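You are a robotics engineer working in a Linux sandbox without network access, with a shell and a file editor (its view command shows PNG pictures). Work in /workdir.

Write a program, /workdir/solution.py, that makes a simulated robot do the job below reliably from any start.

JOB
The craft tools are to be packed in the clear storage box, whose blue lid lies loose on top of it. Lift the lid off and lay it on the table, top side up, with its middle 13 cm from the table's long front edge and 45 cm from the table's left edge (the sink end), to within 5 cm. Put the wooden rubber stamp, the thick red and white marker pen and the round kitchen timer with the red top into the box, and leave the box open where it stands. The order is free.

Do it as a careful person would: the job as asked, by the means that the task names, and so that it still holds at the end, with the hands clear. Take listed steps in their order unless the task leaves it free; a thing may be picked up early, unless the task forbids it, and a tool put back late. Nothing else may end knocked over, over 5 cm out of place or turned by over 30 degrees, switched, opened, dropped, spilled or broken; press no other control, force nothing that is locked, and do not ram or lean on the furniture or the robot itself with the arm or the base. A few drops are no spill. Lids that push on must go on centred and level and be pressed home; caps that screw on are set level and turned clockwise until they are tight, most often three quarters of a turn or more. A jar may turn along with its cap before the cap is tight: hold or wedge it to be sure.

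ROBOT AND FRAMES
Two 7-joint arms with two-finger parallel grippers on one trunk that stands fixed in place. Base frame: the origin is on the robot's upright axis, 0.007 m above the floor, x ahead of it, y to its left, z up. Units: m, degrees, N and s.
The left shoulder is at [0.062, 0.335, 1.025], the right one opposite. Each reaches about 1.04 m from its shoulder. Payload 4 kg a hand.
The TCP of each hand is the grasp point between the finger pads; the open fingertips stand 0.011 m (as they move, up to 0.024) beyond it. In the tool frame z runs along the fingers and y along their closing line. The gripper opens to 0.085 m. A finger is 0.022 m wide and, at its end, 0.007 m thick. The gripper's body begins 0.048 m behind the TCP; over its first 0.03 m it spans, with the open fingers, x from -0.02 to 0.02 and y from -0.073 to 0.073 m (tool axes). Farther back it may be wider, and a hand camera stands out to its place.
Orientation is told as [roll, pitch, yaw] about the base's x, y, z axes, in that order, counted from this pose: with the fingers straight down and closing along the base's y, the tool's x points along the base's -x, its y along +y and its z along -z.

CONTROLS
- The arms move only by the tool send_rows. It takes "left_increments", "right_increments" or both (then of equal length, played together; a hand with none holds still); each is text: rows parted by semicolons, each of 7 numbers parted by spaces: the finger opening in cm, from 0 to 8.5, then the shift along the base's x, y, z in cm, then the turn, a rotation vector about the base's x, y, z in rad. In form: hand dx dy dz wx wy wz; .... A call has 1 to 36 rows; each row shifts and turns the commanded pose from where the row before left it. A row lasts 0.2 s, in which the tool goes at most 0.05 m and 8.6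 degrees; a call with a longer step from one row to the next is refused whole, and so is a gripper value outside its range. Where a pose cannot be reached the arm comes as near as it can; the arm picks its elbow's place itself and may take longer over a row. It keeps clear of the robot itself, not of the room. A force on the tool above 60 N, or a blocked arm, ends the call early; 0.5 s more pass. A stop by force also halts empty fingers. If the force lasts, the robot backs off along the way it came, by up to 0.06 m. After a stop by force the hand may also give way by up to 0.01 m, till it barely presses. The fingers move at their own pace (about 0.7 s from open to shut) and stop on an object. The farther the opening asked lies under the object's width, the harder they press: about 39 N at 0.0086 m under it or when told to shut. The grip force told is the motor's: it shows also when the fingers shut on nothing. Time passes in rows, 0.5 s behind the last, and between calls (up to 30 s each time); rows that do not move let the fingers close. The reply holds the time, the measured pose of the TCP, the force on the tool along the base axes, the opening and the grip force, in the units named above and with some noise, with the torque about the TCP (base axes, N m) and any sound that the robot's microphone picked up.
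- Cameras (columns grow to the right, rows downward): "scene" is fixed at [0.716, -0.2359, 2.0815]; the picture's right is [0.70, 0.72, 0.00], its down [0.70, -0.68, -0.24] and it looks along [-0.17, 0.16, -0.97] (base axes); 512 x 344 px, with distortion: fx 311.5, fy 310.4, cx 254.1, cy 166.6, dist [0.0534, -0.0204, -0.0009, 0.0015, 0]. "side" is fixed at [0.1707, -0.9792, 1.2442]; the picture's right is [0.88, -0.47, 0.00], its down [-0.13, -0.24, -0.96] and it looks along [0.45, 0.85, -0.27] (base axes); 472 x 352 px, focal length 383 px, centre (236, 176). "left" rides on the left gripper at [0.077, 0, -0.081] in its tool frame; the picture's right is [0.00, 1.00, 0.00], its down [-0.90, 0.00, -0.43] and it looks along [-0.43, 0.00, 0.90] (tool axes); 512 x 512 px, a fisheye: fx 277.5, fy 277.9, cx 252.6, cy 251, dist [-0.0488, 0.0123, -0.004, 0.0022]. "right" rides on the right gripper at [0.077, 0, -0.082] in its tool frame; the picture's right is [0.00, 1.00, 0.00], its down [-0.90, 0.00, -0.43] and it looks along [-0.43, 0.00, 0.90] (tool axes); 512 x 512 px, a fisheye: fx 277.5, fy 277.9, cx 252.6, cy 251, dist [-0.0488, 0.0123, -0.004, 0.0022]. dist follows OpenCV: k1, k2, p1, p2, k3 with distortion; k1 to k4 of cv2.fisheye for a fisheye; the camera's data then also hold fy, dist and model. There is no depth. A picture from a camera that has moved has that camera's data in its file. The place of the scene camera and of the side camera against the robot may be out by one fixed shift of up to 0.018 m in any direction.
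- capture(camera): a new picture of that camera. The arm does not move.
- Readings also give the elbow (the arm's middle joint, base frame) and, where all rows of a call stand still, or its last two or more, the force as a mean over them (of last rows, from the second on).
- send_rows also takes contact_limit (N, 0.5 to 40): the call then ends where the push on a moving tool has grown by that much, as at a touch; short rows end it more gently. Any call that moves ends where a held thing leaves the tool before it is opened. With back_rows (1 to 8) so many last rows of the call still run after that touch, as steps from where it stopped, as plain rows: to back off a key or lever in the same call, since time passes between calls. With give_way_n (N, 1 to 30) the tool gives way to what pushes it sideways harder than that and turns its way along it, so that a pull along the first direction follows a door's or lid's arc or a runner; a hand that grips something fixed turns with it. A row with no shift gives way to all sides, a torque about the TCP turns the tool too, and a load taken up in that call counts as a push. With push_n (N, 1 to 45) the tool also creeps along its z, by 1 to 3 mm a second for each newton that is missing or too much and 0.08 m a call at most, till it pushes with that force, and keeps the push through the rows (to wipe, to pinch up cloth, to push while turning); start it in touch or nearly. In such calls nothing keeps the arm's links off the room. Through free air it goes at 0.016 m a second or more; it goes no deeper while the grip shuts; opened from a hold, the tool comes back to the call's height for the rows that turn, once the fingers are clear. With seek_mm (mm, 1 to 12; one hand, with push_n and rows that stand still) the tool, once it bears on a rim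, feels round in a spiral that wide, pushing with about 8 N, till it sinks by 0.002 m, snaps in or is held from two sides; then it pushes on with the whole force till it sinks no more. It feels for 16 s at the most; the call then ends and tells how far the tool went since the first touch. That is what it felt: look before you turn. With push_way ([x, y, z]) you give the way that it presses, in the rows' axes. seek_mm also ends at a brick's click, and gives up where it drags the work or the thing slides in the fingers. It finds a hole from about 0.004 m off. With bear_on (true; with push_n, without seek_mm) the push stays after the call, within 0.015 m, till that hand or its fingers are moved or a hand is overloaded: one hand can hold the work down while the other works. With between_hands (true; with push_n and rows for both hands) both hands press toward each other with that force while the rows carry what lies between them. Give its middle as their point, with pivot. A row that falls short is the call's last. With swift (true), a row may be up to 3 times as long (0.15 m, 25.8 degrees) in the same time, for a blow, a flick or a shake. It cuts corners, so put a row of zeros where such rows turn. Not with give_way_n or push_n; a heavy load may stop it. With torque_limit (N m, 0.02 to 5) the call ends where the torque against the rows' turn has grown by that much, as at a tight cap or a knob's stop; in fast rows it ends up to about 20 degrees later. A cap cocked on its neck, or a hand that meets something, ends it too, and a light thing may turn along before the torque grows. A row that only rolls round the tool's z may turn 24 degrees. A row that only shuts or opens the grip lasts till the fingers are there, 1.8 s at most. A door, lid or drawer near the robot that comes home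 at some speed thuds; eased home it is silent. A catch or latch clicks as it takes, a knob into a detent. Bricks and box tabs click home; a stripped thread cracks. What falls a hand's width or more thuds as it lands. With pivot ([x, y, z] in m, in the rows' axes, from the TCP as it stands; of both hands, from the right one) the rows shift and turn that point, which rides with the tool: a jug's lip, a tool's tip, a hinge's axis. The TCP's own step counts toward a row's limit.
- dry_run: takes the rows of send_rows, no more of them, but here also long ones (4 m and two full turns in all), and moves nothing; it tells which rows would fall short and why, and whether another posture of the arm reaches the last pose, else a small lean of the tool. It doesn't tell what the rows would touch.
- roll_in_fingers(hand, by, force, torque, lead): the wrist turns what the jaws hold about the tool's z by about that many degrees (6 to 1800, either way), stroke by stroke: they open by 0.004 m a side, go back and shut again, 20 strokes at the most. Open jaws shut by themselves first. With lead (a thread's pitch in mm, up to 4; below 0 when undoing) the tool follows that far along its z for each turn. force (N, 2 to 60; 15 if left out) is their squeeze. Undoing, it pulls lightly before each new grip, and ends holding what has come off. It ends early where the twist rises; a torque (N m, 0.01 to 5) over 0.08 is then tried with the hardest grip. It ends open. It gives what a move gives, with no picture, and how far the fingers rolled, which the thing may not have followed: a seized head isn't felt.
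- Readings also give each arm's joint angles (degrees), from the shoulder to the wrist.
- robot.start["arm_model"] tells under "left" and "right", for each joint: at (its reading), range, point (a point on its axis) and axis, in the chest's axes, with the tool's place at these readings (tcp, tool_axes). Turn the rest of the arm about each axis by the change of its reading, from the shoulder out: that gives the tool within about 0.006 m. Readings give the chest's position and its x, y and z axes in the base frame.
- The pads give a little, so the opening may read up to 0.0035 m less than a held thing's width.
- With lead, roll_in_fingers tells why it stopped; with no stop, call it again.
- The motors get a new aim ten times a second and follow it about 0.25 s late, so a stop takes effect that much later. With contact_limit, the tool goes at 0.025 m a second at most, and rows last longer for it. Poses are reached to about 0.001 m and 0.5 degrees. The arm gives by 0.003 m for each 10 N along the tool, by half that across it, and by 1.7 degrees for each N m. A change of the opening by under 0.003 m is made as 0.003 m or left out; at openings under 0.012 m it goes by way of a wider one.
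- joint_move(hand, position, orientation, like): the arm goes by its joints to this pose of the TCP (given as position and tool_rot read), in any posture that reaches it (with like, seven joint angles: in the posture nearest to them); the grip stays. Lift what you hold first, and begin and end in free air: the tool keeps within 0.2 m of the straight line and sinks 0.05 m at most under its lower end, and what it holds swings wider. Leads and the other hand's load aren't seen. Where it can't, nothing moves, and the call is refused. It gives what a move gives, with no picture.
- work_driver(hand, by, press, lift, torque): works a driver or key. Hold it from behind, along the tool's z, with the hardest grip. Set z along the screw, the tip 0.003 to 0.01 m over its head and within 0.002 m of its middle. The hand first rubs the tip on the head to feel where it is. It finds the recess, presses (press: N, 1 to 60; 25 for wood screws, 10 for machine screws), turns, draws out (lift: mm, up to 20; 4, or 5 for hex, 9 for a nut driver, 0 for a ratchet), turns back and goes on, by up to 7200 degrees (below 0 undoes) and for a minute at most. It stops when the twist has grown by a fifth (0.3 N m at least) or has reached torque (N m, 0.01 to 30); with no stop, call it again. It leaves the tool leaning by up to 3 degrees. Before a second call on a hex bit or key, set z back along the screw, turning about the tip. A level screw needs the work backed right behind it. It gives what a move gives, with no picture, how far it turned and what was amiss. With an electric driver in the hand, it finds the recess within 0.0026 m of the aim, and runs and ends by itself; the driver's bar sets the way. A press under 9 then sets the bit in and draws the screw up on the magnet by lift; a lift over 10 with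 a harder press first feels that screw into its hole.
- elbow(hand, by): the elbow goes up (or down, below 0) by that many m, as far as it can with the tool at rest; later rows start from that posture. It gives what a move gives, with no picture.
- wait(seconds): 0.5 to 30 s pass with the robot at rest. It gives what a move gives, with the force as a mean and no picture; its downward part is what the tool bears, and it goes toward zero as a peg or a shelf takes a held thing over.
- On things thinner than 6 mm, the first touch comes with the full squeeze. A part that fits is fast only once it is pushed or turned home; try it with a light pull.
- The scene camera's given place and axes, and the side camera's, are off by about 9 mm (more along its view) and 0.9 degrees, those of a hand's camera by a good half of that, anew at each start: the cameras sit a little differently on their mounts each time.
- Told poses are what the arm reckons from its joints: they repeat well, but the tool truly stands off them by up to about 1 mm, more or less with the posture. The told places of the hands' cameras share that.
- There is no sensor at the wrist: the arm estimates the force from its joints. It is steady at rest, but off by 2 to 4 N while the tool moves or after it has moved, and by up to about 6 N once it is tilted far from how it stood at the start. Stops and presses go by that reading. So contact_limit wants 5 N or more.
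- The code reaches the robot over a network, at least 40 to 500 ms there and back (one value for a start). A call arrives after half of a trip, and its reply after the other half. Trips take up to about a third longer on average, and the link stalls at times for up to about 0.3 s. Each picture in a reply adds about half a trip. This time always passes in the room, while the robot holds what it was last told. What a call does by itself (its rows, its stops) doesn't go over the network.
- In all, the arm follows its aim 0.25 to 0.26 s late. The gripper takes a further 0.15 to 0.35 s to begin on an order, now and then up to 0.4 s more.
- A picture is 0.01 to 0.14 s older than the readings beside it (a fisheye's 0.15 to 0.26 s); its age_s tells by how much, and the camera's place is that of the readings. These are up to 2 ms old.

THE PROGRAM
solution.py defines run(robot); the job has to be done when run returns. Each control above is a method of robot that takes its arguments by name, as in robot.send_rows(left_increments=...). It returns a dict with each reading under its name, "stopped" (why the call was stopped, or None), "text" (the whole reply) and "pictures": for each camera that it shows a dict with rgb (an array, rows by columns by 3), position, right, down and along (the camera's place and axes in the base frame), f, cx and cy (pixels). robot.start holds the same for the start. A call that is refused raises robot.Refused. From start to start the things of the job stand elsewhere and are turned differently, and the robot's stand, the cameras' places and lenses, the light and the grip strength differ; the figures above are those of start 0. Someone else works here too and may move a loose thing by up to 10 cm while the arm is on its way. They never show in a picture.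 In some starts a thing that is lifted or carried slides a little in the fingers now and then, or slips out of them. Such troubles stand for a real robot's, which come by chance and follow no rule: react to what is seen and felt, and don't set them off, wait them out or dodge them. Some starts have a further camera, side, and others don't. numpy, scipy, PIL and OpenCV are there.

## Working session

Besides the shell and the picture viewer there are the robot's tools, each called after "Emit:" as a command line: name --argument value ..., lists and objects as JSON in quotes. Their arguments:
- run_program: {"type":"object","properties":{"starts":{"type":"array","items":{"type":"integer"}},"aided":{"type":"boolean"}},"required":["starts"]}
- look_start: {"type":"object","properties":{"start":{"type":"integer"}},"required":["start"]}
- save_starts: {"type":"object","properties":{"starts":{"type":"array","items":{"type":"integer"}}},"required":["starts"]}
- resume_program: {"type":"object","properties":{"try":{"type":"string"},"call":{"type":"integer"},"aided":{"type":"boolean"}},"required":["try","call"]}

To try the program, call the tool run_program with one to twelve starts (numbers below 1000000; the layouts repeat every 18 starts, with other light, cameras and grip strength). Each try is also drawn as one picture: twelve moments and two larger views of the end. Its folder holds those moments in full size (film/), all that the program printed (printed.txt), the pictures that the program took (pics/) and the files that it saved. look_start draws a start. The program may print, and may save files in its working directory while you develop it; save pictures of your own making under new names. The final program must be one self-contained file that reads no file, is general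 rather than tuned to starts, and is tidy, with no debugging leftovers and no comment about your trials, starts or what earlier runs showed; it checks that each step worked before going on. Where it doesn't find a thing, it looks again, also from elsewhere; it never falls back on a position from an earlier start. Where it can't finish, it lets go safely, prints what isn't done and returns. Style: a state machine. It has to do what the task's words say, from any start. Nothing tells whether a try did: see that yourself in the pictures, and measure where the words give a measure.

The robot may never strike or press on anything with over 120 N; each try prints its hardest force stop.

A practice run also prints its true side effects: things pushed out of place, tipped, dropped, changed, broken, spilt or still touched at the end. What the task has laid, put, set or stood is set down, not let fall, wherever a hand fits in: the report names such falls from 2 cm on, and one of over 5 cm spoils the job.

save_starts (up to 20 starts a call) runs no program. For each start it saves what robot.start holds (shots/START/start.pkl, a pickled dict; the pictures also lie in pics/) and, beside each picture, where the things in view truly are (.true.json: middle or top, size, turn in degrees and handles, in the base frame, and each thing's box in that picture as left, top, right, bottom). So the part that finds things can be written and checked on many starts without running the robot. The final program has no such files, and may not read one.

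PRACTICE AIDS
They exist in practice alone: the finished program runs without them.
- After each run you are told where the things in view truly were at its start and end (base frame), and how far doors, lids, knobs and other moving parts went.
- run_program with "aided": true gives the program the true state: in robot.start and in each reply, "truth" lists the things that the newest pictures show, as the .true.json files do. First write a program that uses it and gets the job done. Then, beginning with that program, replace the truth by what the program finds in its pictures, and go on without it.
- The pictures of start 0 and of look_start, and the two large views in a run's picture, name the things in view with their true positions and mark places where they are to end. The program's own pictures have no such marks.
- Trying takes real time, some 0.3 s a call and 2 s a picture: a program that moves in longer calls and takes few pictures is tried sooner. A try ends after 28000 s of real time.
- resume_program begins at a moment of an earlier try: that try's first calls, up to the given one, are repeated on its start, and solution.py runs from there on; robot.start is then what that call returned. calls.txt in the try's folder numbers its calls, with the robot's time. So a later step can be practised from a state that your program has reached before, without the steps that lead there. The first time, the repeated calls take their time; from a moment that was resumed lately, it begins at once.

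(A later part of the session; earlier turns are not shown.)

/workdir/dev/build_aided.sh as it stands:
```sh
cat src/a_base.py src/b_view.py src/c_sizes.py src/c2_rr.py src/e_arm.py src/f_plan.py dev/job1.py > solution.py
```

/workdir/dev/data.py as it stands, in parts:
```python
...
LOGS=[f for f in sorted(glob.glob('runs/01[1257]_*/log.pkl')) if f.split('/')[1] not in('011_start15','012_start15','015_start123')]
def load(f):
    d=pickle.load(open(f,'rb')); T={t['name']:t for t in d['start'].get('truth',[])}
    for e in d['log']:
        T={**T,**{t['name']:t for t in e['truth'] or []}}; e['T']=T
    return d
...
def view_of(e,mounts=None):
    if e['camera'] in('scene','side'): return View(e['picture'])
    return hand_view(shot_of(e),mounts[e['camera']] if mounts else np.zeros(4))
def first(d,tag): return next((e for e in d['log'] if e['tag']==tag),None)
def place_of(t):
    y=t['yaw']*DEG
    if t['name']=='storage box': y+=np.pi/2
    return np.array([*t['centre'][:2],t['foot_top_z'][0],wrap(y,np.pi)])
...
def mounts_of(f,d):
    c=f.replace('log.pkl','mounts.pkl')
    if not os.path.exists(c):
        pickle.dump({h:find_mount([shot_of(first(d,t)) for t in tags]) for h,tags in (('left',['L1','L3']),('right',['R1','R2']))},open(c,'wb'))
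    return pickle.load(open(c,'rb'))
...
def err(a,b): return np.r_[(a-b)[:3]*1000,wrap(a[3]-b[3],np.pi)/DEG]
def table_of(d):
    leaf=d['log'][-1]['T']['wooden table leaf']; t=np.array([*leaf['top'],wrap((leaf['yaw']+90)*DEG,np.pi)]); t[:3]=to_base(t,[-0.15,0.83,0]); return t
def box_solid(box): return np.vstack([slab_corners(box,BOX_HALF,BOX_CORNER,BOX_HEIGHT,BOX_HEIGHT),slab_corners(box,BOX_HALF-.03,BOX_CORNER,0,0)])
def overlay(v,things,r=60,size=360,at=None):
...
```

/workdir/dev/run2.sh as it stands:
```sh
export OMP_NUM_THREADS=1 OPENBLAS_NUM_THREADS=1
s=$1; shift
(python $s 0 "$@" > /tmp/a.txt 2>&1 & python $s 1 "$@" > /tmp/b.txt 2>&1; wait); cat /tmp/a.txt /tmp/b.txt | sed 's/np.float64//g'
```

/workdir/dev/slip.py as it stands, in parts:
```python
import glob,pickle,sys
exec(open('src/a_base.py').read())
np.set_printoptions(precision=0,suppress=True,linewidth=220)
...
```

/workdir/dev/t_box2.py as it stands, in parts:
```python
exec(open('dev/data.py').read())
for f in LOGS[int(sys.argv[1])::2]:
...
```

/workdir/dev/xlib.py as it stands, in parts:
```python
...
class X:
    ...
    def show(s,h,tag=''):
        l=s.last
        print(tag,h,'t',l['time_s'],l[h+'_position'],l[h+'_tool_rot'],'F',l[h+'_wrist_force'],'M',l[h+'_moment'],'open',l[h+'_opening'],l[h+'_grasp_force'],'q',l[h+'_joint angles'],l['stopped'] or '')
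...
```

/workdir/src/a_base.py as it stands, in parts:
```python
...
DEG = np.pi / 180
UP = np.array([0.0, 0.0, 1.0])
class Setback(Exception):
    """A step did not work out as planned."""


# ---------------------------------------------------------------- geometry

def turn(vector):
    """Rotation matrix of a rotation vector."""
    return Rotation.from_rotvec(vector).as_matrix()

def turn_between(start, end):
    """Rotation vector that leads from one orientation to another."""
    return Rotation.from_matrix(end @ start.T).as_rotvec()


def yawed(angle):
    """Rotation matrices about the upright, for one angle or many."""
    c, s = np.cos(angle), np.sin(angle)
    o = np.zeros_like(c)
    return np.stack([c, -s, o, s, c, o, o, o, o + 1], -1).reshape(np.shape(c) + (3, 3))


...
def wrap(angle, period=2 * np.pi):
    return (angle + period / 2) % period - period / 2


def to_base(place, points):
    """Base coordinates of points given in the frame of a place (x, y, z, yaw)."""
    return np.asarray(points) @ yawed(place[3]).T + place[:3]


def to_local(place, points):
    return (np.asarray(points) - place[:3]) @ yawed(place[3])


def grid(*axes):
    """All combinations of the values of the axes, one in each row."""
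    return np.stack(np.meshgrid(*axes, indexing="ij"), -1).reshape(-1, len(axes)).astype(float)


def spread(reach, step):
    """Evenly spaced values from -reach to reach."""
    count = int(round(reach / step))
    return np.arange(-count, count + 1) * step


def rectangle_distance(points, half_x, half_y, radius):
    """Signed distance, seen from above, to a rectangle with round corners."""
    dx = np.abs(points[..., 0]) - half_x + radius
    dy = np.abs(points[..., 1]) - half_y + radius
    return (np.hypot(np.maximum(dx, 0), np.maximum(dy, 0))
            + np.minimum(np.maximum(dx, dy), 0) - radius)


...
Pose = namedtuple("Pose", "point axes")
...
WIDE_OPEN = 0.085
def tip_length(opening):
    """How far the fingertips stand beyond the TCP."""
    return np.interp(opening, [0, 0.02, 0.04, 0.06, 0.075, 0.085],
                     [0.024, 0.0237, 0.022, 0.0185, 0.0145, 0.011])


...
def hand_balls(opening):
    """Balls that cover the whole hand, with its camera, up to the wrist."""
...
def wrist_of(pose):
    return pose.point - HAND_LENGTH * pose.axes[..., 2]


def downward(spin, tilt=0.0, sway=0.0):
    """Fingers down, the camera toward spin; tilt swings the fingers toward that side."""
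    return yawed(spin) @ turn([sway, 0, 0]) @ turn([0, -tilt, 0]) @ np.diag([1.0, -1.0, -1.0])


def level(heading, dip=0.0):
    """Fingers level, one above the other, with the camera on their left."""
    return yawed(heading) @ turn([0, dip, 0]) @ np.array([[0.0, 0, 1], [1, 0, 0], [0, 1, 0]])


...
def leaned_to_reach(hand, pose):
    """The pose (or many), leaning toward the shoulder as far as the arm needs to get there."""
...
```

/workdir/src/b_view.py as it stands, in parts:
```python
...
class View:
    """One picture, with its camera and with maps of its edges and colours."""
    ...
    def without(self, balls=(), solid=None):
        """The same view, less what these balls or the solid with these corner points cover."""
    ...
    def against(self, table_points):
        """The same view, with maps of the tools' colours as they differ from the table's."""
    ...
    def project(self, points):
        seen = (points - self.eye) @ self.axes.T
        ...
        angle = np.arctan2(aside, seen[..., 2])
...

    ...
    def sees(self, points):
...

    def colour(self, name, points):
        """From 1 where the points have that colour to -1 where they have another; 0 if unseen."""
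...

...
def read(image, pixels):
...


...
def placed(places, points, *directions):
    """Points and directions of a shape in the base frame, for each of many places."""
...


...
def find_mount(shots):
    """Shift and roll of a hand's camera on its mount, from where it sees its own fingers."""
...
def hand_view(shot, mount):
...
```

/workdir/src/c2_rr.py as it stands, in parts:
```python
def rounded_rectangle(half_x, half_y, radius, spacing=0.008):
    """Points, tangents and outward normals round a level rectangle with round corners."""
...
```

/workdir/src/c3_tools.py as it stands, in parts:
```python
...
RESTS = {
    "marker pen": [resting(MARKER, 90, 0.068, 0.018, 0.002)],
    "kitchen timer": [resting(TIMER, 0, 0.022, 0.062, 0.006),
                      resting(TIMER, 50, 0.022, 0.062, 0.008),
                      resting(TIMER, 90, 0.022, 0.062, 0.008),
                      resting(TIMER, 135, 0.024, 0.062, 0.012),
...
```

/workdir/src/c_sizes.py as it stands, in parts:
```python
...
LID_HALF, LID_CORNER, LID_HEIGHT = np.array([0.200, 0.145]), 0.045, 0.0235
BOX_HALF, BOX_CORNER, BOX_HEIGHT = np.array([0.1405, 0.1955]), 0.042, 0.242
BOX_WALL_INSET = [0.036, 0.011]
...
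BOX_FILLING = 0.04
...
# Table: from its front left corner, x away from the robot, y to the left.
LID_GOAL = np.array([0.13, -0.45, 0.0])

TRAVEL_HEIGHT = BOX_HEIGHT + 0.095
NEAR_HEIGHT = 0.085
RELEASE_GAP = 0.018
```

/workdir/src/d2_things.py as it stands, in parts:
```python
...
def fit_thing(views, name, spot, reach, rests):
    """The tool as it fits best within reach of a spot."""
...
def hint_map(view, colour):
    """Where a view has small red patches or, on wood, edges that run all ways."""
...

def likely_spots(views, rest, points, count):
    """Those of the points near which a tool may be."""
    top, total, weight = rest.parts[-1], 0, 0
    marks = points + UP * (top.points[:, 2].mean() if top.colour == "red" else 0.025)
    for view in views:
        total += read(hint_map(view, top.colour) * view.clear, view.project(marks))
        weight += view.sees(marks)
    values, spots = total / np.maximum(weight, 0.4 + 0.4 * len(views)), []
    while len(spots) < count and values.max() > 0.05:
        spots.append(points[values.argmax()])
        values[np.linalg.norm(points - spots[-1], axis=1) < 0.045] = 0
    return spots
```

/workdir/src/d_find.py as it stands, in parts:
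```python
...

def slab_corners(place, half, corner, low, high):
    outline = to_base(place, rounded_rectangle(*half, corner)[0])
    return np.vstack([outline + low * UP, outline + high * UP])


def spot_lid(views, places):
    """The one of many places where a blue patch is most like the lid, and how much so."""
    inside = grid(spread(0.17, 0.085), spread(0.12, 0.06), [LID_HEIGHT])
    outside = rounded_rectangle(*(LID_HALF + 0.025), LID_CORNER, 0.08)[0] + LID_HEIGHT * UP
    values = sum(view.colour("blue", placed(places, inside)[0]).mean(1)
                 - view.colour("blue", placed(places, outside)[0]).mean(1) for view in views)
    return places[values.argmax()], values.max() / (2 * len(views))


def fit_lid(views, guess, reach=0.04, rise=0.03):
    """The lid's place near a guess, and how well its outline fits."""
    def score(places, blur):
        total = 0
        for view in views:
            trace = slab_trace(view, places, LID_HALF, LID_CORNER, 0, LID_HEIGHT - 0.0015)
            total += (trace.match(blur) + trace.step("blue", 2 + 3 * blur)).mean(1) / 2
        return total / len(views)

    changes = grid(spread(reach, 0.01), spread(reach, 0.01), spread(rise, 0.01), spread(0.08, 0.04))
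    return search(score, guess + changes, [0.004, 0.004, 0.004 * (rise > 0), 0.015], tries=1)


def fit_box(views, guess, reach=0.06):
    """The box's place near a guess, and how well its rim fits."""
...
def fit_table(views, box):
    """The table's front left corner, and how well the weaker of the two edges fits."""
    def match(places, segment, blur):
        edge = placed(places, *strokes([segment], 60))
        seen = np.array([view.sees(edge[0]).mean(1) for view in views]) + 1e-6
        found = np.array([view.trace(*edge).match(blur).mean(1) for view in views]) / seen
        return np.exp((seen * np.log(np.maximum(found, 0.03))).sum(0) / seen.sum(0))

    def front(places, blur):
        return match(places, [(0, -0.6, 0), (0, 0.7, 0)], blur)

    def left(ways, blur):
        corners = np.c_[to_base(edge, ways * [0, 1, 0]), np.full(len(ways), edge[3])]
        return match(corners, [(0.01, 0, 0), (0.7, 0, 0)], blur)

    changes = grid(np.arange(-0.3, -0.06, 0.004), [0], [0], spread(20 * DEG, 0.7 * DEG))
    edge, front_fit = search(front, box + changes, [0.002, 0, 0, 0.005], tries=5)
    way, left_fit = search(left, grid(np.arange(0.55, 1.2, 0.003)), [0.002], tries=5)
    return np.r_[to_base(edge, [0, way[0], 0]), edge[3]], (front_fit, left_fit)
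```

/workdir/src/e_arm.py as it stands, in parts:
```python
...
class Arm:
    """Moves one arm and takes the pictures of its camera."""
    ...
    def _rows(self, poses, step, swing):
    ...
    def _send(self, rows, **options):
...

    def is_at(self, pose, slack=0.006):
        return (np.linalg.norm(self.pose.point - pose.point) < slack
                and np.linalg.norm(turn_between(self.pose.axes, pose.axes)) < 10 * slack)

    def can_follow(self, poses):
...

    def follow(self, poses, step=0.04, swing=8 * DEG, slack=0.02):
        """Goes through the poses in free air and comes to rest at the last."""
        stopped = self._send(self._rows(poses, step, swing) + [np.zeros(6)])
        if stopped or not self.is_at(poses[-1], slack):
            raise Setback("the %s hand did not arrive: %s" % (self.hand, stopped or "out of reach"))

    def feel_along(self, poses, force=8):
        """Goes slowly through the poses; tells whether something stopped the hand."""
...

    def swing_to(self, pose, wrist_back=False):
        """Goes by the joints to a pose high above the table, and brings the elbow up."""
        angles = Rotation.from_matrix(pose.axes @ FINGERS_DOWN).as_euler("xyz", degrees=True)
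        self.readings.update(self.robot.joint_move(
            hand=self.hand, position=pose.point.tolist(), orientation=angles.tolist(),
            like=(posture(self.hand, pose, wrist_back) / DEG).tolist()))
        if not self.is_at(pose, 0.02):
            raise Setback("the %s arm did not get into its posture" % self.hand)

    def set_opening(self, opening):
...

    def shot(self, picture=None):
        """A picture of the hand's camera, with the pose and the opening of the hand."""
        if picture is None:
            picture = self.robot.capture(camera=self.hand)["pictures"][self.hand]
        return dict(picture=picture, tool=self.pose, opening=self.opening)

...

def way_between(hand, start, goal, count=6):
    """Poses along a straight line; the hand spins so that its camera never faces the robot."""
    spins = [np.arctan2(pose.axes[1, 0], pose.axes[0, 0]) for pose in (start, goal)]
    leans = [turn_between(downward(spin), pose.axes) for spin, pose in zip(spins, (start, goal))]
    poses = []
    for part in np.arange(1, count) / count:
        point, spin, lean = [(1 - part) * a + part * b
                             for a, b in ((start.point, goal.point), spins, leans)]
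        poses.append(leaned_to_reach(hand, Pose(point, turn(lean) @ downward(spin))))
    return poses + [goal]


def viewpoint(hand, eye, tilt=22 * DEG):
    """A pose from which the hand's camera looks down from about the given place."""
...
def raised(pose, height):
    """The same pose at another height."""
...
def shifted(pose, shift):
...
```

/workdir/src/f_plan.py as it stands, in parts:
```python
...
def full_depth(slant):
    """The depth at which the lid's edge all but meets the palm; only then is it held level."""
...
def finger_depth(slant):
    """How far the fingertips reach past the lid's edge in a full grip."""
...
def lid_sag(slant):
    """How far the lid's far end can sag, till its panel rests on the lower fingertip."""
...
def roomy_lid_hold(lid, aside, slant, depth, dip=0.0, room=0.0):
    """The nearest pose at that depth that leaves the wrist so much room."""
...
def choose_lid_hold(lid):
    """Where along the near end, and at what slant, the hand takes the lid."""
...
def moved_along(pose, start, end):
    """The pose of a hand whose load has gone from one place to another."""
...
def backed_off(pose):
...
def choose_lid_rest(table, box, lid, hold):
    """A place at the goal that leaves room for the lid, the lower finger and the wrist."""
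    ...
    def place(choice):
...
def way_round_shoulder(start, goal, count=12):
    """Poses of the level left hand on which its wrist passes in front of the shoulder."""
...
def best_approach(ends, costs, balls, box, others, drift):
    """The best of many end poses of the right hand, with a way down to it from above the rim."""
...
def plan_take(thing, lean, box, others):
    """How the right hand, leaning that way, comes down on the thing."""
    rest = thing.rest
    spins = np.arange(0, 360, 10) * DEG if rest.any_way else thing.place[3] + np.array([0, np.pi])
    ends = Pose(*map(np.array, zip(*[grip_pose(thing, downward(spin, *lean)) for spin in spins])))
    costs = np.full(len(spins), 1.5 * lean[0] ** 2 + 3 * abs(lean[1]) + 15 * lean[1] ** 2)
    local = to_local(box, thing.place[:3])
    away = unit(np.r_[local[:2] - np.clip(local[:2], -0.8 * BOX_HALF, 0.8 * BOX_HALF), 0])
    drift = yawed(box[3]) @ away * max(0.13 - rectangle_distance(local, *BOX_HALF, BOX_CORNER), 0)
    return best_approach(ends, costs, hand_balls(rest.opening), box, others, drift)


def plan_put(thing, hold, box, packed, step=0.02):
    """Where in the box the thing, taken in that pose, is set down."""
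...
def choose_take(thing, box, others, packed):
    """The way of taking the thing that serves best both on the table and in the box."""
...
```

```bash
cd /workdir && python - <<'E'
s=open('src/a_base.py').read()
s=s.replace('''    """A step did not work out as planned."""

''','''    """A step did not work out as planned."""


def require(condition, complaint):
    if not condition:
        raise Setback(complaint)

''')
open('src/a_base.py','w').write(s)

s=open('src/c_sizes.py').read()
s=s.replace('''LID_GOAL = np.array([0.13, -0.45, 0.0])
''','''TABLE_LENGTH, USUAL_TABLE_HEIGHT = 1.66, 0.78
LID_GOAL, LID_SLACK = np.array([0.13, -0.45, 0.0]), 0.042
''').replace('''RELEASE_GAP = 0.018
''','''LID_OPENING, GRIP_GAP, RELEASE_GAP = 0.06, 0.035, 0.019
''')
open('src/c_sizes.py','w').write(s)

s=open('src/d_find.py').read()
s=s.replace('''def slab_corners(place, half, corner, low, high):
    outline = to_base(place, rounded_rectangle(*half, corner)[0])
    return np.vstack([outline + low * UP, outline + high * UP])
''','''def lid_solid(lid):
    outline = to_base(lid, rounded_rectangle(*LID_HALF, LID_CORNER)[0])
    return np.vstack([outline, outline + LID_HEIGHT * UP])


def box_solid(box):
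    rim, _, outward = rounded_rectangle(*BOX_HALF, BOX_CORNER)
    return to_base(box, np.vstack([rim + BOX_HEIGHT * UP, rim - BOX_WALL_INSET[0] * outward]))
''')
s=s.replace("def match(places, segment, blur):","def match(views, places, segment, blur):")
s=s.replace("match(places, [(0, -0.6, 0)","match(views, places, [(0, -0.6, 0)")
s=s.replace('''        return match(corners, [(0.01, 0, 0), (0.7, 0, 0)], blur)''','''        leftmost = sorted(views, key=lambda view: view.eye[1])[-3:]
        return match(leftmost, corners, [(0.01, 0, 0), (0.7, 0, 0)], blur)''')
s=s.replace("(front_fit, left_fit)","min(front_fit, left_fit)")
open('src/d_find.py','w').write(s)

s=open('src/d2_things.py').read()
i=s.index("def likely_spots")
s=s[:i]+'''def likely_spots(views, points, colour, height, count):
    """Those of the points over which, at that height, the hints of a colour are strongest."""
    marks = points + height * UP
    total = sum(read(hint_map(view, colour) * view.clear, view.project(marks)) for view in views)
    values = total / np.maximum(sum(view.sees(marks) for view in views), 0.4 + 0.4 * len(views))
    spots = []
    while len(spots) < count and values.max() > 0.04:
        spots.append(points[values.argmax()])
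        values[np.linalg.norm(points - spots[-1], axis=1) < 0.045] = 0
    return spots


def candidates(views, name, points, rests):
    """The tool as it fits at each likely spot among the points."""
    top = rests[0].parts[-1]
    middle, spots = top.points.mean(0), []
    if top.colour == "red":
        spots += likely_spots(views, points, "red", middle[2], 6)
    if top.colour != "red" or len(rests) > 1:
        spots += likely_spots(views, points, "plain", 0.025, 12)
    reach = max(0.03 + 0.015 * (len(rests) > 1), np.hypot(*middle[:2]) + 0.01)
    return [fit_thing(views, name, spot, reach, rests) for spot in spots]


'''
open('src/d2_things.py','w').write(s)

s=open('src/e_arm.py').read()
i=s.index("    def shot(self"); j=s.index("def way_between")
s=s[:i]+'''    def shot(self):
        picture = self.robot.capture(camera=self.hand)["pictures"][self.hand]
        return Shot(picture, self.pose, self.opening)

    def look(self):
        return hand_view(self.shot(), self.mount)

    def go(self, *goals, step=0.04):
        """Goes, with the fingers more or less down, from goal to goal."""
        legs = zip((self.pose,) + goals, goals)
        self.follow([pose for leg in legs for pose in way_between(self.hand, *leg)], step)


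'''+s[j:]
s=s.replace('''        if stopped or not self.is_at(poses[-1], slack):
            raise Setback("the %s hand did not arrive: %s" % (self.hand, stopped or "out of reach"))
''','''        require(not stopped, stopped)
        require(self.is_at(poses[-1]), "the %s hand fell short of its goal" % self.hand)
''').replace("swing=8 * DEG, slack=0.02):","swing=8 * DEG):").replace("def is_at(self, pose, slack=0.006)","def is_at(self, pose, slack=0.02)")
s=s.replace('''        if not self.is_at(pose, 0.02):
            raise Setback("the %s arm did not get into its posture" % self.hand)
''','''        require(self.is_at(pose), "the %s arm did not get into its posture" % self.hand)
''')
open('src/e_arm.py','w').write(s)

s=open('src/f_plan.py').read()
s=s.replace('''    drift = yawed(box[3]) @ away * max(0.13 - rectangle_distance(local, *BOX_HALF, BOX_CORNER), 0)
    return best_approach(ends, costs, hand_balls(rest.opening), box, others, drift)
''','''    off_box = away * max(0.13 - rectangle_distance(local, *BOX_HALF, BOX_CORNER), 0)
    off_edge = np.array([np.clip(-local[0], 0, 0.07), 0, 0])
    balls = hand_balls(min(rest.width + GRIP_GAP, WIDE_OPEN))
    return best_approach(ends, costs, balls, box, others, yawed(box[3]) @ (off_box + off_edge))
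''')
open('src/f_plan.py','w').write(s)
s=open('dev/data.py').read()
s='\n'.join(l for l in s.split('\n') if not l.startswith('def box_solid'))
open('dev/data.py','w').write(s)
E
cat > dev/t_box3.py <<'E'
exec(open('dev/data.py').read())
for f in LOGS[int(sys.argv[1])::2]:
    d=load(f); m=mounts_of(f,d); bt=place_of(first(d,'B1')['T']['storage box']); vs=[view_of(first(d,t),m) for t in('B1','B2')]; t0=time.time()
    b,q=fit_box(vs,bt+[.013,-.021,0,0.02],0.11); t1=time.time()
    lt=place_of(first(d,'L1')['T']['box lid']); solid=np.vstack([lid_solid(lt),box_solid(bt)])
    tb,qt=fit_table([view_of(first(d,t),m).without(solid=solid) for t in ('R1','R2','L1','L2','L3','L4')],bt)
    print(f[9:-8],err(b,bt),'%.2f %.1fs'%(q,t1-t0),err(tb,table_of(d)),(to_base(tb,LID_GOAL)-to_base(table_of(d),LID_GOAL))*1000,'%.2f'%qt)
E
bash dev/run2.sh dev/t_box3.py | sed 's/  */ /g'
```

```text
start0 [ 2. -2.7 0. -0.1] 0.24 1.2s [ 3.1 -0.6 0. 0.1] [ 4.3 -0.2 0. ] 0.64
start16 [ 0.2 2.7 0. -0.2] 0.25 1.1s [ 1.4 -4. 0. -0. ] [ 1.2 -4.1 0. ] 0.53
start2 [0.8 1.3 0. 0.4] 0.26 1.0s [ 7.8 3.3 0. -0.2] [5.9 2.7 0. ] 0.59
start4 [-0.2 0.5 0. -0.5] 0.24 1.1s [-10.9 -0.1 0. 0.5] [-6.7 1.2 0. ] 0.69
start24 [ 0.5 -2. 0. 0.1] 0.27 1.0s [ 0.8 0.6 -1. 0. ] [ 1. 0.7 -1. ] 0.66
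start26 [-2.2 -1.8 0. 0.4] 0.21 1.0s [ 2.8 0.9 0. -0.4] [-0.2 0.3 0. ] 0.57
start28 [-0.5 0.3 0. 0.1] 0.27 1.1s [ 7.5 4.2 0. -0.5] [3.6 2.9 0. ] 0.56
start30 [-0.2 -1.5 0. 0. ] 0.21 1.0s [12.7 5.6 0. -0.7] [7. 3.5 0. ] 0.46
start35 [ 1. -1. 0. -0.6] 0.21 1.0s [-1.1 7. 0. 0.3] [1.2 7.7 0. ] 0.26
start15 [0.2 0.3 0. 0.1] 0.22 1.1s [ 7.6 1.5 0. -0.3] [5.6 0.7 0. ] 0.59
start14 [ 0.5 -1. 0. 0. ] 0.26 1.2s [-6.2 -0.2 0. 0.4] [-3.2 0.8 0. ] 0.43
start1 [-0.2 -0.3 0. 0.1] 0.23 1.2s [10.5 3.8 -1. -0.5] [ 6.3 3. -1. ] 0.46
start3 [ 0. -0.2 0. -0.2] 0.24 1.1s [ 3.5 1.9 0. -0.2] [2.3 1.5 0. ] 0.62
start5 [1.2 0.7 0. 0.4] 0.18 1.2s [ 1.4 0.6 0. -0.1] [0.7 0.4 0. ] 0.55
start25 [3.5 1.8 0. 0. ] 0.20 1.1s [-0.8 1.3 0. 0.2] [0.7 1.8 0. ] 0.50
start27 [ 1.8 -0.5 0. 0.8] 0.21 1.1s [-1.4 1.2 0. 0.4] [2.1 2.6 0. ] 0.52
start29 [ 1.5 -4. 0. 0. ] 0.29 1.1s [-6.2 -3.6 0. 0.6] [-1.7 -2. 0. ] 0.71
start31 [ 1.5 -0.8 0. -0.8] 0.23 1.2s [12.2 2.7 0. -0.6] [7.3 1.9 0. ] 0.66
start123 [ 1.3 -0.8 0. -0.5] 0.21 1.1s [ 6.2 -0. 0. -0.2] [ 4.4 -0.7 0. ] 0.56
start22 [ 0. -3.8 0. -0.9] 0.20 1.2s [-4.3 -9.7 0. 0.3] [-1.8 -9. 0. ] 0.38
```

```bash
cd /workdir && cat > src/g_job.py <<'E'
# ------------------------------------------------------- the state machine

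# Places of a hand's camera, from the lid on the box or from the foot of the box.
PARKING = {"left": (0.42, 0.36, 1.35), "right": (0.42, -0.36, 1.35)}
LID_LOOKOUTS = {"right": [(-0.17, -0.25, 0.31), (0.02, -0.48, 0.22)],
                "left": [(-0.17, 0.22, 0.31), (0.04, 0.42, 0.26),
                         (-0.10, 0.70, 0.26), (-0.20, 0.0, 0.31)]}
TOOL_LOOKOUTS = [(-0.08, -0.10, 0.52), (-0.02, -0.32, 0.45), (0.0, -0.56, 0.42)]
SIDESTEPS = [(0, 0, 0), (0.05, -0.04, 0.02), (-0.04, 0.05, 0.02), (0.10, 0.04, 0)]

LEAST_FIT = {"patch": 0.55, "lid": 0.3, "box": 0.05, "table": 0.18, "tool": 0.25}
MOST_SETBACKS, MOST_VAIN_LOOKS, MOST_STEPS = 20, 4, 150


class Job:
    """Each state is a method that does one step, checks it and returns the next state."""

    def __init__(self, robot):
        self.robot = robot
        readings = dict(robot.start)
        self.left, self.right = Arm(robot, "left", readings), Arm(robot, "right", readings)
        self.lid = self.box = self.table = None
        self.lid_grip = self.lid_rest = None
        self.lid_entry, self.lid_way = [], []
        self.lid_laid = False
        self.loose, self.packed = {}, {}
        self.tool = self.take = self.put = None
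        self.handled, self.doubted = set(), []
        self.setbacks = self.vain_looks = 0

    def run(self):
        state = self.find_lid
        for _ in range(MOST_STEPS):
            state = self.step(state)
            if state is None or self.setbacks > MOST_SETBACKS or self.vain_looks > MOST_VAIN_LOOKS:
                break
        if state is not None:
            self.step(self.recover)
        self.report()

    def step(self, state):
        try:
            return state()
        except (Setback, self.robot.Refused) as setback:
            print("Setback in %s: %s" % (state.__name__, setback))
            self.setbacks += 1
            return self.recover

    def report(self):
        undone = [] if self.lid_laid else ["the lid does not lie at its place"]
        undone += ["the %s was not seen in the box" % name for name in RESTS
                   if name not in self.packed]
        print("Not done: %s." % "; ".join(undone) if undone else "The job is done.")

    def require_seen(self, condition, what):
        self.vain_looks += not condition
        require(condition, "%s could not be made out" % what)

    def lookout(self, arm, eye):
        """The pose for a look from about there; it changes with every look in vain."""
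        return viewpoint(arm.hand, np.add(eye, SIDESTEPS[self.vain_looks % len(SIDESTEPS)]))

    # ---- the lid

    def find_lid(self):
        """Spots the lid from afar, on the box or on the table."""
        views = [View(self.robot.capture(camera="scene")["pictures"]["scene"])]
        if self.setbacks:
            views += [self.left.look(), self.right.look()]
        heights = [USUAL_TABLE_HEIGHT + BOX_HEIGHT]
        if self.table is not None:
            heights = [self.table[2], self.table[2] + BOX_HEIGHT]
        places = grid(np.arange(0.3, 0.9, 0.02), np.arange(-0.5, 0.8, 0.02), heights,
                      spread(84 * DEG, 12 * DEG))
        self.lid, fit = max((spot_lid(view, places) for view in views), key=lambda spot: spot[1])
        self.require_seen(fit > LEAST_FIT["patch"], "the lid")
        return self.survey if self.lid[2] == heights[-1] else self.slide_lid

    def survey(self):
        """Measures the cameras' mounts, the lid, the box and the table from several sides."""
        views = []
        for arm in (self.right, self.left):
            shots = []
            for eye in self.lid[:3] + LID_LOOKOUTS[arm.hand]:
                move = arm.go if shots else arm.swing_to
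                move(self.lookout(arm, eye))
                shots.append(arm.shot())
            arm.mount = find_mount(shots[:3])
            views += [hand_view(shot, arm.mount) for shot in shots]
        close = sorted(views, key=lambda view: abs(view.eye[1] - self.lid[1]))[:3]
        lid, fit = fit_lid(close, self.lid)
        self.require_seen(fit > LEAST_FIT["lid"], "the lid")
        close = [view.without(solid=lid_solid(lid)) for view in close]
        box, fit = fit_box(close, lid - [0, 0, BOX_HEIGHT, 0], 0.06 + 0.05 * (self.setbacks > 0))
        self.require_seen(fit > LEAST_FIT["box"], "the box")
        both = np.vstack([lid_solid(lid), box_solid(box)])
        table, fit = fit_table([view.without(solid=both) for view in views], box)
        self.require_seen(fit > LEAST_FIT["table"], "the table's edges")
        self.lid, self.box, self.table = lid, box, table
        return self.reach_lid

    def reach_lid(self):
        """Brings the left hand before the lid's near end and measures the lid from there."""
        arm = self.left
        self.lid_grip = choose_lid_hold(self.lid)
        arm.swing_to(Pose(np.array([0.45, 0.06, self.lid[2] + 0.18]), level(0)), wrist_back=True)
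        for room in (0, 0.005, 0.01, 0.02, 0.03, 0.04, 0.05):
            before = roomy_lid_hold(self.lid, *self.lid_grip, -0.02, 25 * DEG, room)
            way = way_round_shoulder(arm.pose, shifted(before, 0.1 * UP), 4)
            way += [shifted(before, 0.07 * UP), before]
            if arm.can_follow(way):
                break
        views = []
        for stretch in (way[:-1], way[-1:]):
            arm.follow(stretch)
            views.append(arm.look())
            lid, fit = fit_lid(views, self.lid, 0.03, 0.01)
            require(fit > LEAST_FIT["lid"] and np.linalg.norm((lid - self.lid)[:3]) < 0.02,
                    "the lid is not where it was")
            self.lid_entry = way[-3:]
        self.lid = lid
        self.box[2] = self.table[2] = lid[2] - BOX_HEIGHT
        return self.draw_lid

    def draw_lid(self):
        """Draws the lid out as far as the lower finger needs to get under it."""
        arm = self.left
        overhang = LID_HALF[0] - BOX_HALF[0] + to_local(self.lid, self.box[:3])[0]
        lack = finger_depth(self.lid_grip[1]) + 0.008 - overhang
        if lack > 0.002:
            drawn = np.r_[to_base(self.lid, [-lack, 0, 0]), self.lid[3]]
            pinch = roomy_lid_hold(drawn, *self.lid_grip, 0.002)
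            arm.follow([moved_along(pinch, drawn, self.lid)], 0.012)
            arm.set_opening(0)
            require(arm.holding, "the fingers missed the lid's edge")
            arm.follow([pinch], 0.008)
            arm.set_opening(LID_OPENING)
            self.lid_entry = [moved_along(pose, self.lid, drawn) for pose in self.lid_entry]
            self.lid = drawn
        return self.grip_lid

    def grip_lid(self):
        arm = self.left
        depths = np.linspace(0.005, full_depth(self.lid_grip[1]), 3)
        arm.follow([roomy_lid_hold(self.lid, *self.lid_grip, depth) for depth in depths], 0.01)
        arm.set_opening(0)
        require(arm.holding and arm.opening < LID_HEIGHT + 0.01, "the fingers missed the lid")
        return self.carry_lid

    def carry_lid(self):
        """Lifts the lid and takes it round the box, to just above its place."""
        arm, hold = self.left, self.left.pose
        self.lid_rest = choose_lid_rest(self.table, self.box, self.lid, hold)
        end = moved_along(hold, self.lid, self.lid_rest)
        clear = shifted(hold, [max(0.05 - wrist_of(hold)[0], 0), 0,
                               lid_sag(self.lid_grip[1]) + 0.035])
        beside = shifted(end, [0, 0.035, 0.21])
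        lift = [hold, shifted(hold, 0.05 * UP), clear]
        across = way_round_shoulder(clear, raised(beside, clear.point[2]))
        down = [beside, shifted(end, 0.14 * UP), shifted(end, 0.04 * UP)]
        self.lid_way = lift + across + down
        arm.follow(lift, 0.012)
        arm.follow(across, 0.03, 5 * DEG)
        arm.follow(down[:2], 0.025)
        arm.follow(down[2:], 0.01)
        require(arm.holding, "the lid slipped out of the hand")
        arm.feel_along([shifted(end, 0.001 * UP)], 10)
        if not arm.is_at(end, 0.012):
            arm.feel_along([shifted(end, 0.001 * UP)], 10)
        require(arm.is_at(end), "something is in the way of the lid")
        return self.leave_lid

    def leave_lid(self):
        """Lets go of the lid on the table and backs away to where the camera sees all of it."""
        arm = self.left
        self.lid, self.lid_entry, self.lid_way = self.lid_rest, [], []
        arm.set_opening(LID_OPENING)
        arm.follow([backed_off(arm.pose)], 0.015)
        aside = shifted(arm.pose, [0, 0.08, 0.08])
        heading = np.arctan2(aside.axes[1, 2], aside.axes[0, 2])
        arm.follow([aside, Pose(aside.point + 0.21 * UP, level(heading, 45 * DEG))])
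        return self.check_lid

    def measure_lid(self):
        """Fits the lid on the table anew; returns the way from its middle to the goal."""
        self.lid, fit = fit_lid([self.left.look()], self.lid, 0.06, 0)
        self.require_seen(fit > LEAST_FIT["lid"], "the lid on the table")
        return to_base(self.table, LID_GOAL) - self.lid[:3]

    def check_lid(self):
        self.lid_laid = False
        require(np.linalg.norm(self.measure_lid()) < LID_SLACK, "the lid lies off its place")
        self.lid_laid, self.vain_looks = True, 0
        return None if len(self.packed) == len(RESTS) else self.find_tools

    def slide_lid(self):
        """Slides a lid that lies on the table to its place, under the shut fingertips."""
        arm = self.left
        arm.go(self.lookout(arm, self.lid[:3] + [-0.03, 0, 0.48]))
        way = self.measure_lid()
        if np.linalg.norm(way) >= LID_SLACK:
            top = self.lid[:3] + (LID_HEIGHT + tip_length(0)) * UP
            touch = leaned_to_reach("left", Pose(top, downward(0.0)))
            above = leaned_to_reach("left", raised(touch, self.table[2] + TRAVEL_HEIGHT))
            arm.set_opening(0)
            arm.go(above, shifted(touch, 0.02 * UP))
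            require(arm.feel_along([shifted(touch, -0.015 * UP)]), "the fingers missed the lid")
            arm.press_along([shifted(arm.pose, way + [0, 0.015, 0])])
            arm.go(shifted(arm.pose, 0.05 * UP), leaned_to_reach("left", shifted(above, way)))
            arm.set_opening(WIDE_OPEN)
            self.lid[:3] += way
            arm.go(self.lookout(arm, self.lid[:3] + [-0.03, 0.1, 0.48]))
        return self.check_lid

    # ---- the tools

    def rests(self, name):
        """The ways in which a tool may rest: any, once it was touched or looked for in vain."""
        return RESTS[name] if name in self.handled or self.vain_looks else RESTS[name][:1]

    def table_points(self, front, back):
        """Points of the table to the right of the box, between two distances from its edge."""
        box_y = to_local(self.table, self.box[:3])[1]
        points = to_base(self.table, grid(np.arange(front, back, 0.006),
                                          np.arange(front - TABLE_LENGTH, box_y, 0.006), [0]))
        return points[~in_box(self.box, points)]

    def on_table(self, view):
        return view.without(solid=box_solid(self.box)).against(self.table_points(0.02, 0.28))

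    def credit(self, thing):
        """A fit, lessened where another tool lies or where a closer look showed nothing."""
        rivals = [*self.loose.values(), *self.packed.values()]
        rivals += [other for other in self.doubted if other.name == thing.name]
        off_table = to_local(self.table, thing.place[:3])[0] < -0.01
        return thing.fit - 0.1 * (off_table + sum(thing.overlaps(other) for other in rivals))

    def find_tools(self):
        """Looks over the box and the table for the tools that are still to be packed."""
        views = []
        for eye in self.box[:3] + TOOL_LOOKOUTS:
            self.right.go(self.lookout(self.right, eye))
            views.append(self.right.look())
        box, fit = fit_box(views[:2], self.box, 0.11)
        self.require_seen(fit > LEAST_FIT["box"], "the box")
        self.box, self.loose = box, {}
        outside = [self.on_table(view) for view in views[1:]]
        inside = [views[0].against(floor_points(box))]
        points = self.table_points(-0.03, 0.32 + 0.14 * min(self.vain_looks, 2))
        missing = [name for name in RESTS if name not in self.packed]
        for name in missing:
            things = candidates(outside, name, points, self.rests(name))
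            if name in self.handled:
                things += candidates(inside, name, floor_points(box), self.rests(name))
            best = max(things, key=self.credit, default=None)
            if best and self.credit(best) > LEAST_FIT["tool"]:
                (self.packed if in_box(box, best.place[:3]) else self.loose)[name] = best
        if len(self.packed) == len(RESTS):
            return self.check_lid
        self.require_seen(self.loose, "the " + " and the ".join(missing))
        return self.choose_tool

    def choose_tool(self):
        """Picks the first tool that leaves the hand enough room, else the one that leaves most."""
        plans = []
        for tool in self.loose.values():
            others = [other for other in self.loose.values() if other is not tool]
            take = choose_take(tool, self.box, others, self.packed.values())
            plans += [(tool, take)] if take and take.room > -0.006 else []
            if take and take.room > 0.012:
                break
        self.vain_looks += not plans
        require(plans, "the hand cannot get at the " + " or the ".join(self.loose))
        self.tool, self.take = max(plans, key=lambda plan: plan[1].room)
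        self.put = None
        return self.reach_tool

    def reach_tool(self):
        """Comes down over the tool and measures it from there."""
        arm, tool, views = self.right, self.tool, []
        for pose in (self.take.high, self.take.near):
            arm.go(pose)
            views.append(self.on_table(arm.look()))
        seen = fit_thing(views, tool.name, tool.place[:3], 0.025, self.rests(tool.name))
        if seen.fit < LEAST_FIT["tool"]:
            self.doubted.append(tool)
            raise Setback("the %s is not where it seemed to be" % tool.name)
        change = np.r_[(seen.place - tool.place)[:3], wrap(seen.place[3] - tool.place[3], np.pi)]
        self.tool = self.loose[tool.name] = seen
        if seen.rest is not tool.rest or np.linalg.norm(change * [1, 1, 1, 0.06]) > 0.02:
            arm.go(self.take.high)
            return self.choose_tool
        end, near = (moved_along(pose, tool.place, tool.place + change)
                     for pose in (self.take.end, self.take.near))
        self.take = self.take._replace(end=end, near=leaned_to_reach("right", near))
        return self.grip_tool

    def grip_tool(self):
        arm, tool, end = self.right, self.tool, self.take.end
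        self.handled.add(tool.name)
        arm.asked_opening = min(tool.rest.width + GRIP_GAP, WIDE_OPEN)
        arm.follow([self.take.near])
        if arm.feel_along([end]):
            require(arm.is_at(end, 0.01), "the fingers struck on something")
            arm.follow([shifted(arm.pose, 0.006 * UP)])
        arm.set_opening(0)
        require(abs(arm.opening - tool.rest.width + 0.002) < 0.008,
                "the fingers missed the %s" % tool.name)
        self.vain_looks = 0
        return self.carry_tool

    def carry_tool(self):
        """Takes the tool over the rim, to just above its place in the box."""
        arm, take, hold = self.right, self.take, self.right.pose
        self.put = put = plan_put(self.tool, hold, self.box, self.packed.values())
        require(put, "the box is out of reach")
        arm.follow([take.near, *way_between("right", take.near, take.high, 3),
                    *way_between("right", take.high, put.high),
                    *way_between("right", put.high, put.near, 3),
                    shifted(put.end, 0.025 * UP)], 0.035)
        require(arm.holding, "the %s slipped out of the hand" % self.tool.name)
        self.tool = self.tool.carried(hold, put.end)
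        return self.set_tool_down

    def set_tool_down(self):
        """Lowers the tool till it bears, lets go, and sees that it stayed there."""
        arm, tool, put = self.right, self.tool, self.put
        below = shifted(put.end, -BOX_FILLING * UP)
        arm.feel_along([below])
        if arm.pose.point[2] > put.end.point[2] + 0.008:
            arm.feel_along([below])
        arm.set_opening(arm.opening + RELEASE_GAP)
        arm.follow([put.near], 0.02)
        view = arm.look().against(floor_points(self.box))
        arm.go(put.high)
        arm.set_opening(WIDE_OPEN)
        seen = fit_thing([view], tool.name, tool.place[:3], 0.04, RESTS[tool.name])
        require(seen.fit > LEAST_FIT["tool"], "the %s is not where it was set down" % tool.name)
        self.packed[tool.name] = seen
        return self.find_tools

    # ---- after a setback

    def recover(self):
        """Frees the hand that was at work, and takes up the job by looking again."""
        if self.lid_laid:
            self.free_right_hand()
            return self.find_tools
        self.free_left_hand()
        for arm in (self.right, self.left):
            arm.swing_to(self.lookout(arm, PARKING[arm.hand]))
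        return self.find_lid

    def free_left_hand(self):
        """Lays a held lid back on the box, and brings the open hand up clear of it."""
        arm = self.left
        if arm.holding and self.lid_way and not arm.is_at(self.lid_way[0]):
            gaps = [np.linalg.norm(pose.point - arm.pose.point) for pose in self.lid_way[1:]]
            arm.follow(self.lid_way[np.argmin(gaps) + 1:0:-1], 0.02, 5 * DEG)
            arm.feel_along(self.lid_way[:1], 10)
        if arm.holding:
            arm.set_opening(LID_OPENING)
        entry, self.lid_entry, self.lid_way = self.lid_entry, [], []
        if entry and arm.is_at(entry[-1], 0.12):
            arm.follow(entry[::-1], 0.015)
        height = max(USUAL_TABLE_HEIGHT + BOX_HEIGHT + 0.18, arm.pose.point[2])
        arm.follow([leaned_to_reach("left", raised(arm.pose, height))])
        arm.set_opening(WIDE_OPEN)

    def free_right_hand(self):
        """Sets a held tool back where it was taken, and brings the open hand up above the rim."""
        arm = self.right
        if arm.holding and not arm.is_at(self.take.end):
            self.rise()
            arm.go(self.take.high, self.take.near, step=0.03)
            arm.feel_along([self.take.end])
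        arm.set_opening(arm.opening + RELEASE_GAP)
        self.rise()
        arm.set_opening(WIDE_OPEN)

    def rise(self):
        """Takes the right hand up by the way on which it came down."""
        here = self.right.pose.point
        plans = [plan for plan in (self.take, self.put) if plan]
        if plans and here[2] < plans[0].high.point[2] - 0.01:
            plan = min(plans, key=lambda plan: np.linalg.norm((plan.end.point - here)[:2]))
            self.right.go(*[pose for pose in (plan.near, plan.high) if pose.point[2] > here[2]])


def run(robot):
    Job(robot).run()
E
python - <<'E'
s=open('/workdir/src/d_find.py').read()
i=s.index("def spot_lid"); j=s.index("def fit_lid")
s=s[:i]+'''def in_box(box, points):
    """Whether points lie, seen from above, within the foot of the box."""
    return rectangle_distance(to_local(box, points), *BOX_HALF, BOX_CORNER) < -BOX_WALL_INSET[0]


def floor_points(box):
    """Points on top of what lies in the box."""
    return to_base(box, grid(spread(0.095, 0.006), spread(0.15, 0.006), [BOX_FILLING]))


def spot_lid(view, places):
    """The one of many places where a blue patch is most like the lid, and how much so."""
    inside = grid(spread(0.17, 0.085), spread(0.12, 0.06), [LID_HEIGHT])
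    outside = rounded_rectangle(*(LID_HALF + 0.025), LID_CORNER, 0.08)[0] + LID_HEIGHT * UP
    values = (view.colour("blue", placed(places, inside)[0]).mean(1)
              - view.colour("blue", placed(places, outside)[0]).mean(1))
    return places[values.argmax()], values.max() / 2


'''+s[j:]
open('/workdir/src/d_find.py','w').write(s)
s=open('/workdir/src/c3_tools.py').read()
s=s.rstrip('\n')+'''

    def overlaps(self, other):
        mine, theirs = self.balls()[:, None], other.balls()
        gaps = np.linalg.norm(mine[..., :2] - theirs[:, :2], axis=-1)
        return (gaps < 0.6 * (mine[..., 3] + theirs[:, 3])).any()

    def carried(self, start, end):
        """The tool after the hand that holds it has gone from one pose to another."""
        twist = turn_between(start.axes, end.axes)[2]
        point = end.point + yawed(twist) @ (self.place[:3] - start.point)
        return self._replace(place=np.r_[point, self.place[3] + twist])


'''
open('/workdir/src/c3_tools.py','w').write(s)
s=open('/workdir/src/e_arm.py').read()
s=s.replace('''    def swing_to(self''','''    def press_along(self, poses, force=10):
        """Goes through the poses while the fingertips press on what is under them."""
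        stopped = self._send(self._rows(poses, 0.01, 2 * DEG), push_n=force)
        require(not stopped, stopped)

    def swing_to(self''')
open('/workdir/src/e_arm.py','w').write(s)
E
cat > dev/spy.py <<'E'


import pickle,time,traceback
np.set_printoptions(precision=4,suppress=True,linewidth=200)
LINES=[]
def say(*a): LINES.append(' '.join(map(str,a)))
class Spy:
    def __init__(s,r): s.r=r; s.start=r.start; s.Refused=r.Refused; s.read=dict(r.start); s.log=[]; s.tag='start'; s.n=0; s.watch='box lid'
    def __getattr__(s,name):
        def call(**kw):
            s.n+=1; rep=getattr(s.r,name)(**kw); s.read.update(rep)
            if name=='capture':
                c=kw['camera']; s.log.append(dict(tag=s.tag,n=s.n,camera=c,picture=rep['pictures'][c],truth=rep.get('truth'),read={k:v for k,v in s.read.items() if k.startswith(c)})); say('  ',s.n,'capture',c,'#%d'%(len(s.log)-1))
            elif name!='dry_run':
                h=kw.get('hand') or ('left' if 'left_increments' in kw else 'right')
                t={t['name']:t for t in rep.get('truth',[])}.get(s.watch,{})
                say('  ',s.n,h[0],rep['time_s'],rep[h+'_position'],'F',rep[h+'_wrist_force'],rep[h+'_opening'],rep[h+'_grasp_force'],*[t.get(k,'') for k in('centre','yaw','tilt')],(rep['stopped'] or '')[:90],rep.get('heard') or '')
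            return rep
        return call
def _wrap(name,show):
    f=globals()[name]
    def g(*a,**k):
        t=time.time(); r=f(*a,**k); say('   >',name,show(r),'%.1fs'%(time.time()-t)); return r
    globals()[name]=g
def _th(t): return '%s r%d %s %.2f'%(t.name[:3],[r is t.rest for r in RESTS[t.name]].index(True),t.place.round(3),t.fit)
for _n in('spot_lid','fit_lid','fit_box','fit_table'): _wrap(_n,lambda r:'%s %.2f'%r)
for _n in('find_mount','choose_lid_hold','choose_lid_rest'): _wrap(_n,str)
_wrap('candidates',lambda r:[_th(t) for t in sorted(r,key=lambda t:-t.fit)[:3]])
_wrap('choose_take',lambda r:r and 'cost %.2f room %.3f %s'%(r.cost,r.room,r.end.axes[:,2].round(2)))
class SpyJob(Job):
    def step(self,state):
        self.robot.tag=state.__name__; self.robot.watch=self.tool.name if self.lid_laid and self.tool else 'box lid'
        say('STATE',state.__name__,_th(self.tool) if self.tool and 'tool' in state.__name__ and 'find' not in state.__name__ else '',[_th(t) for t in self.packed.values()] if state.__name__=='find_tools' else '')
        n=self.setbacks; nxt=Job.step(self,state)
        if self.setbacks>n: say('SETBACK')
        if state.__name__=='carry_tool' and self.put: say('   put room %.3f cost %.2f'%(self.put.room,self.put.cost))
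        return nxt
def run(robot):
    r=Spy(robot); j=SpyJob(r)
    try: j.run()
    except Exception: print(traceback.format_exc())
    finally:
        open('trace.txt','w').write('\n'.join(LINES)+'\n')
        pickle.dump(dict(log=r.log,start=r.start,mounts=dict(left=j.left.mount,right=j.right.mount),box=j.box,table=j.table,lid=j.lid),open('log.pkl','wb'))
E
cat > dev/build.sh <<'E'
cd /workdir; cat src/a_base.py src/b_view.py src/c_sizes.py src/c2_rr.py src/c3_tools.py src/d_find.py src/d2_things.py src/e_arm.py src/f_plan.py src/g_job.py "$@" > solution.py
python -c "import solution"; python -m pyflakes solution.py 2>/dev/null; wc -l solution.py
E
bash dev/build.sh dev/spy.py; df -h /workdir | tail -1
```

```text
1429 solution.py
/dev/vda        252G  2.7G   79G   4% /
```

Emit:
run_program --starts '[0,22]'

```text
start 0: the program ran to its end; ended at 273 s after 99 calls; force stops 0; side effects: none; picture: runs/018_start0/film.png
truly, at the start (base frame, m): box lid middle [0.617, 0.035, 1.026], turned 3.0 degrees; kitchen timer middle [0.672, -0.531, 0.789], turned -29.0 degrees; storage box middle [0.637, 0.036, 0.893], turned -87.0 degrees; rubber stamp middle [0.657, -0.308, 0.811], turned 103.0 degrees; marker pen middle [0.544, -0.3, 0.781], turned -71.0 degrees
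truly, at the end (base frame, m): box lid middle [0.557, 0.478, 0.784], turned -12.0 degrees; wooden table leaf top [0.613, 0.104, 0.772], turned -87.0 degrees; kitchen timer middle [0.684, -0.046, 0.829], turned 130.0 degrees; storage box middle [0.637, 0.036, 0.893], turned -87.0 degrees; rubber stamp middle [0.595, 0.11, 0.851], turned -137.0 degrees; marker pen middle [0.639, 0.03, 0.821], turned 69.0 degrees; stir stick middle [0.861, -0.518, 0.773], turned 10.0 degrees; stir stick middle [0.863, -0.463, 0.773], turned -3.0 degrees; small squeegee middle [0.839, -0.379, 0.775], turned 97.0 degrees; board sponge middle [0.882, -0.627, 0.788]
truly, parts that move: dial turns from 0 (shut) to 355 (open) degrees: 0 at the start, 0 to 0 on the way, 0 at the end
The job is done.

start 22: the program ran to its end; ended at 234 s after 103 calls; force stops 0; side effects: none; picture: runs/018_start22/film.png
truly, at the start (base frame, m): box lid middle [0.631, 0.019, 1.024], turned 172.0 degrees; wooden table leaf top [0.639, 0.117, 0.77], turned -89.0 degrees; kitchen timer middle [0.722, -0.481, 0.787], turned 143.0 degrees; storage box middle [0.611, 0.022, 0.891], turned 82.0 degrees; rubber stamp middle [0.685, -0.25, 0.809], turned -97.0 degrees; marker pen middle [0.581, -0.622, 0.779], turned 27.0 degrees
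truly, at the end (base frame, m): box lid middle [0.593, 0.484, 0.782], turned 169.0 degrees; wooden table leaf top [0.639, 0.117, 0.77], turned -89.0 degrees; kitchen timer middle [0.641, -0.066, 0.827], turned -77.0 degrees; storage box middle [0.611, 0.022, 0.891], turned 82.0 degrees; rubber stamp middle [0.583, 0.105, 0.849], turned -117.0 degrees; marker pen middle [0.612, 0.018, 0.819], turned 67.0 degrees; stir stick middle [0.87, -0.513, 0.771], turned 8.0 degrees; board sponge middle [0.887, -0.622, 0.786]
truly, parts that move: dial turns from 0 (shut) to 355 (open) degrees: 0 at the start, 0 to 0 on the way, 0 at the end
The job is done.
```

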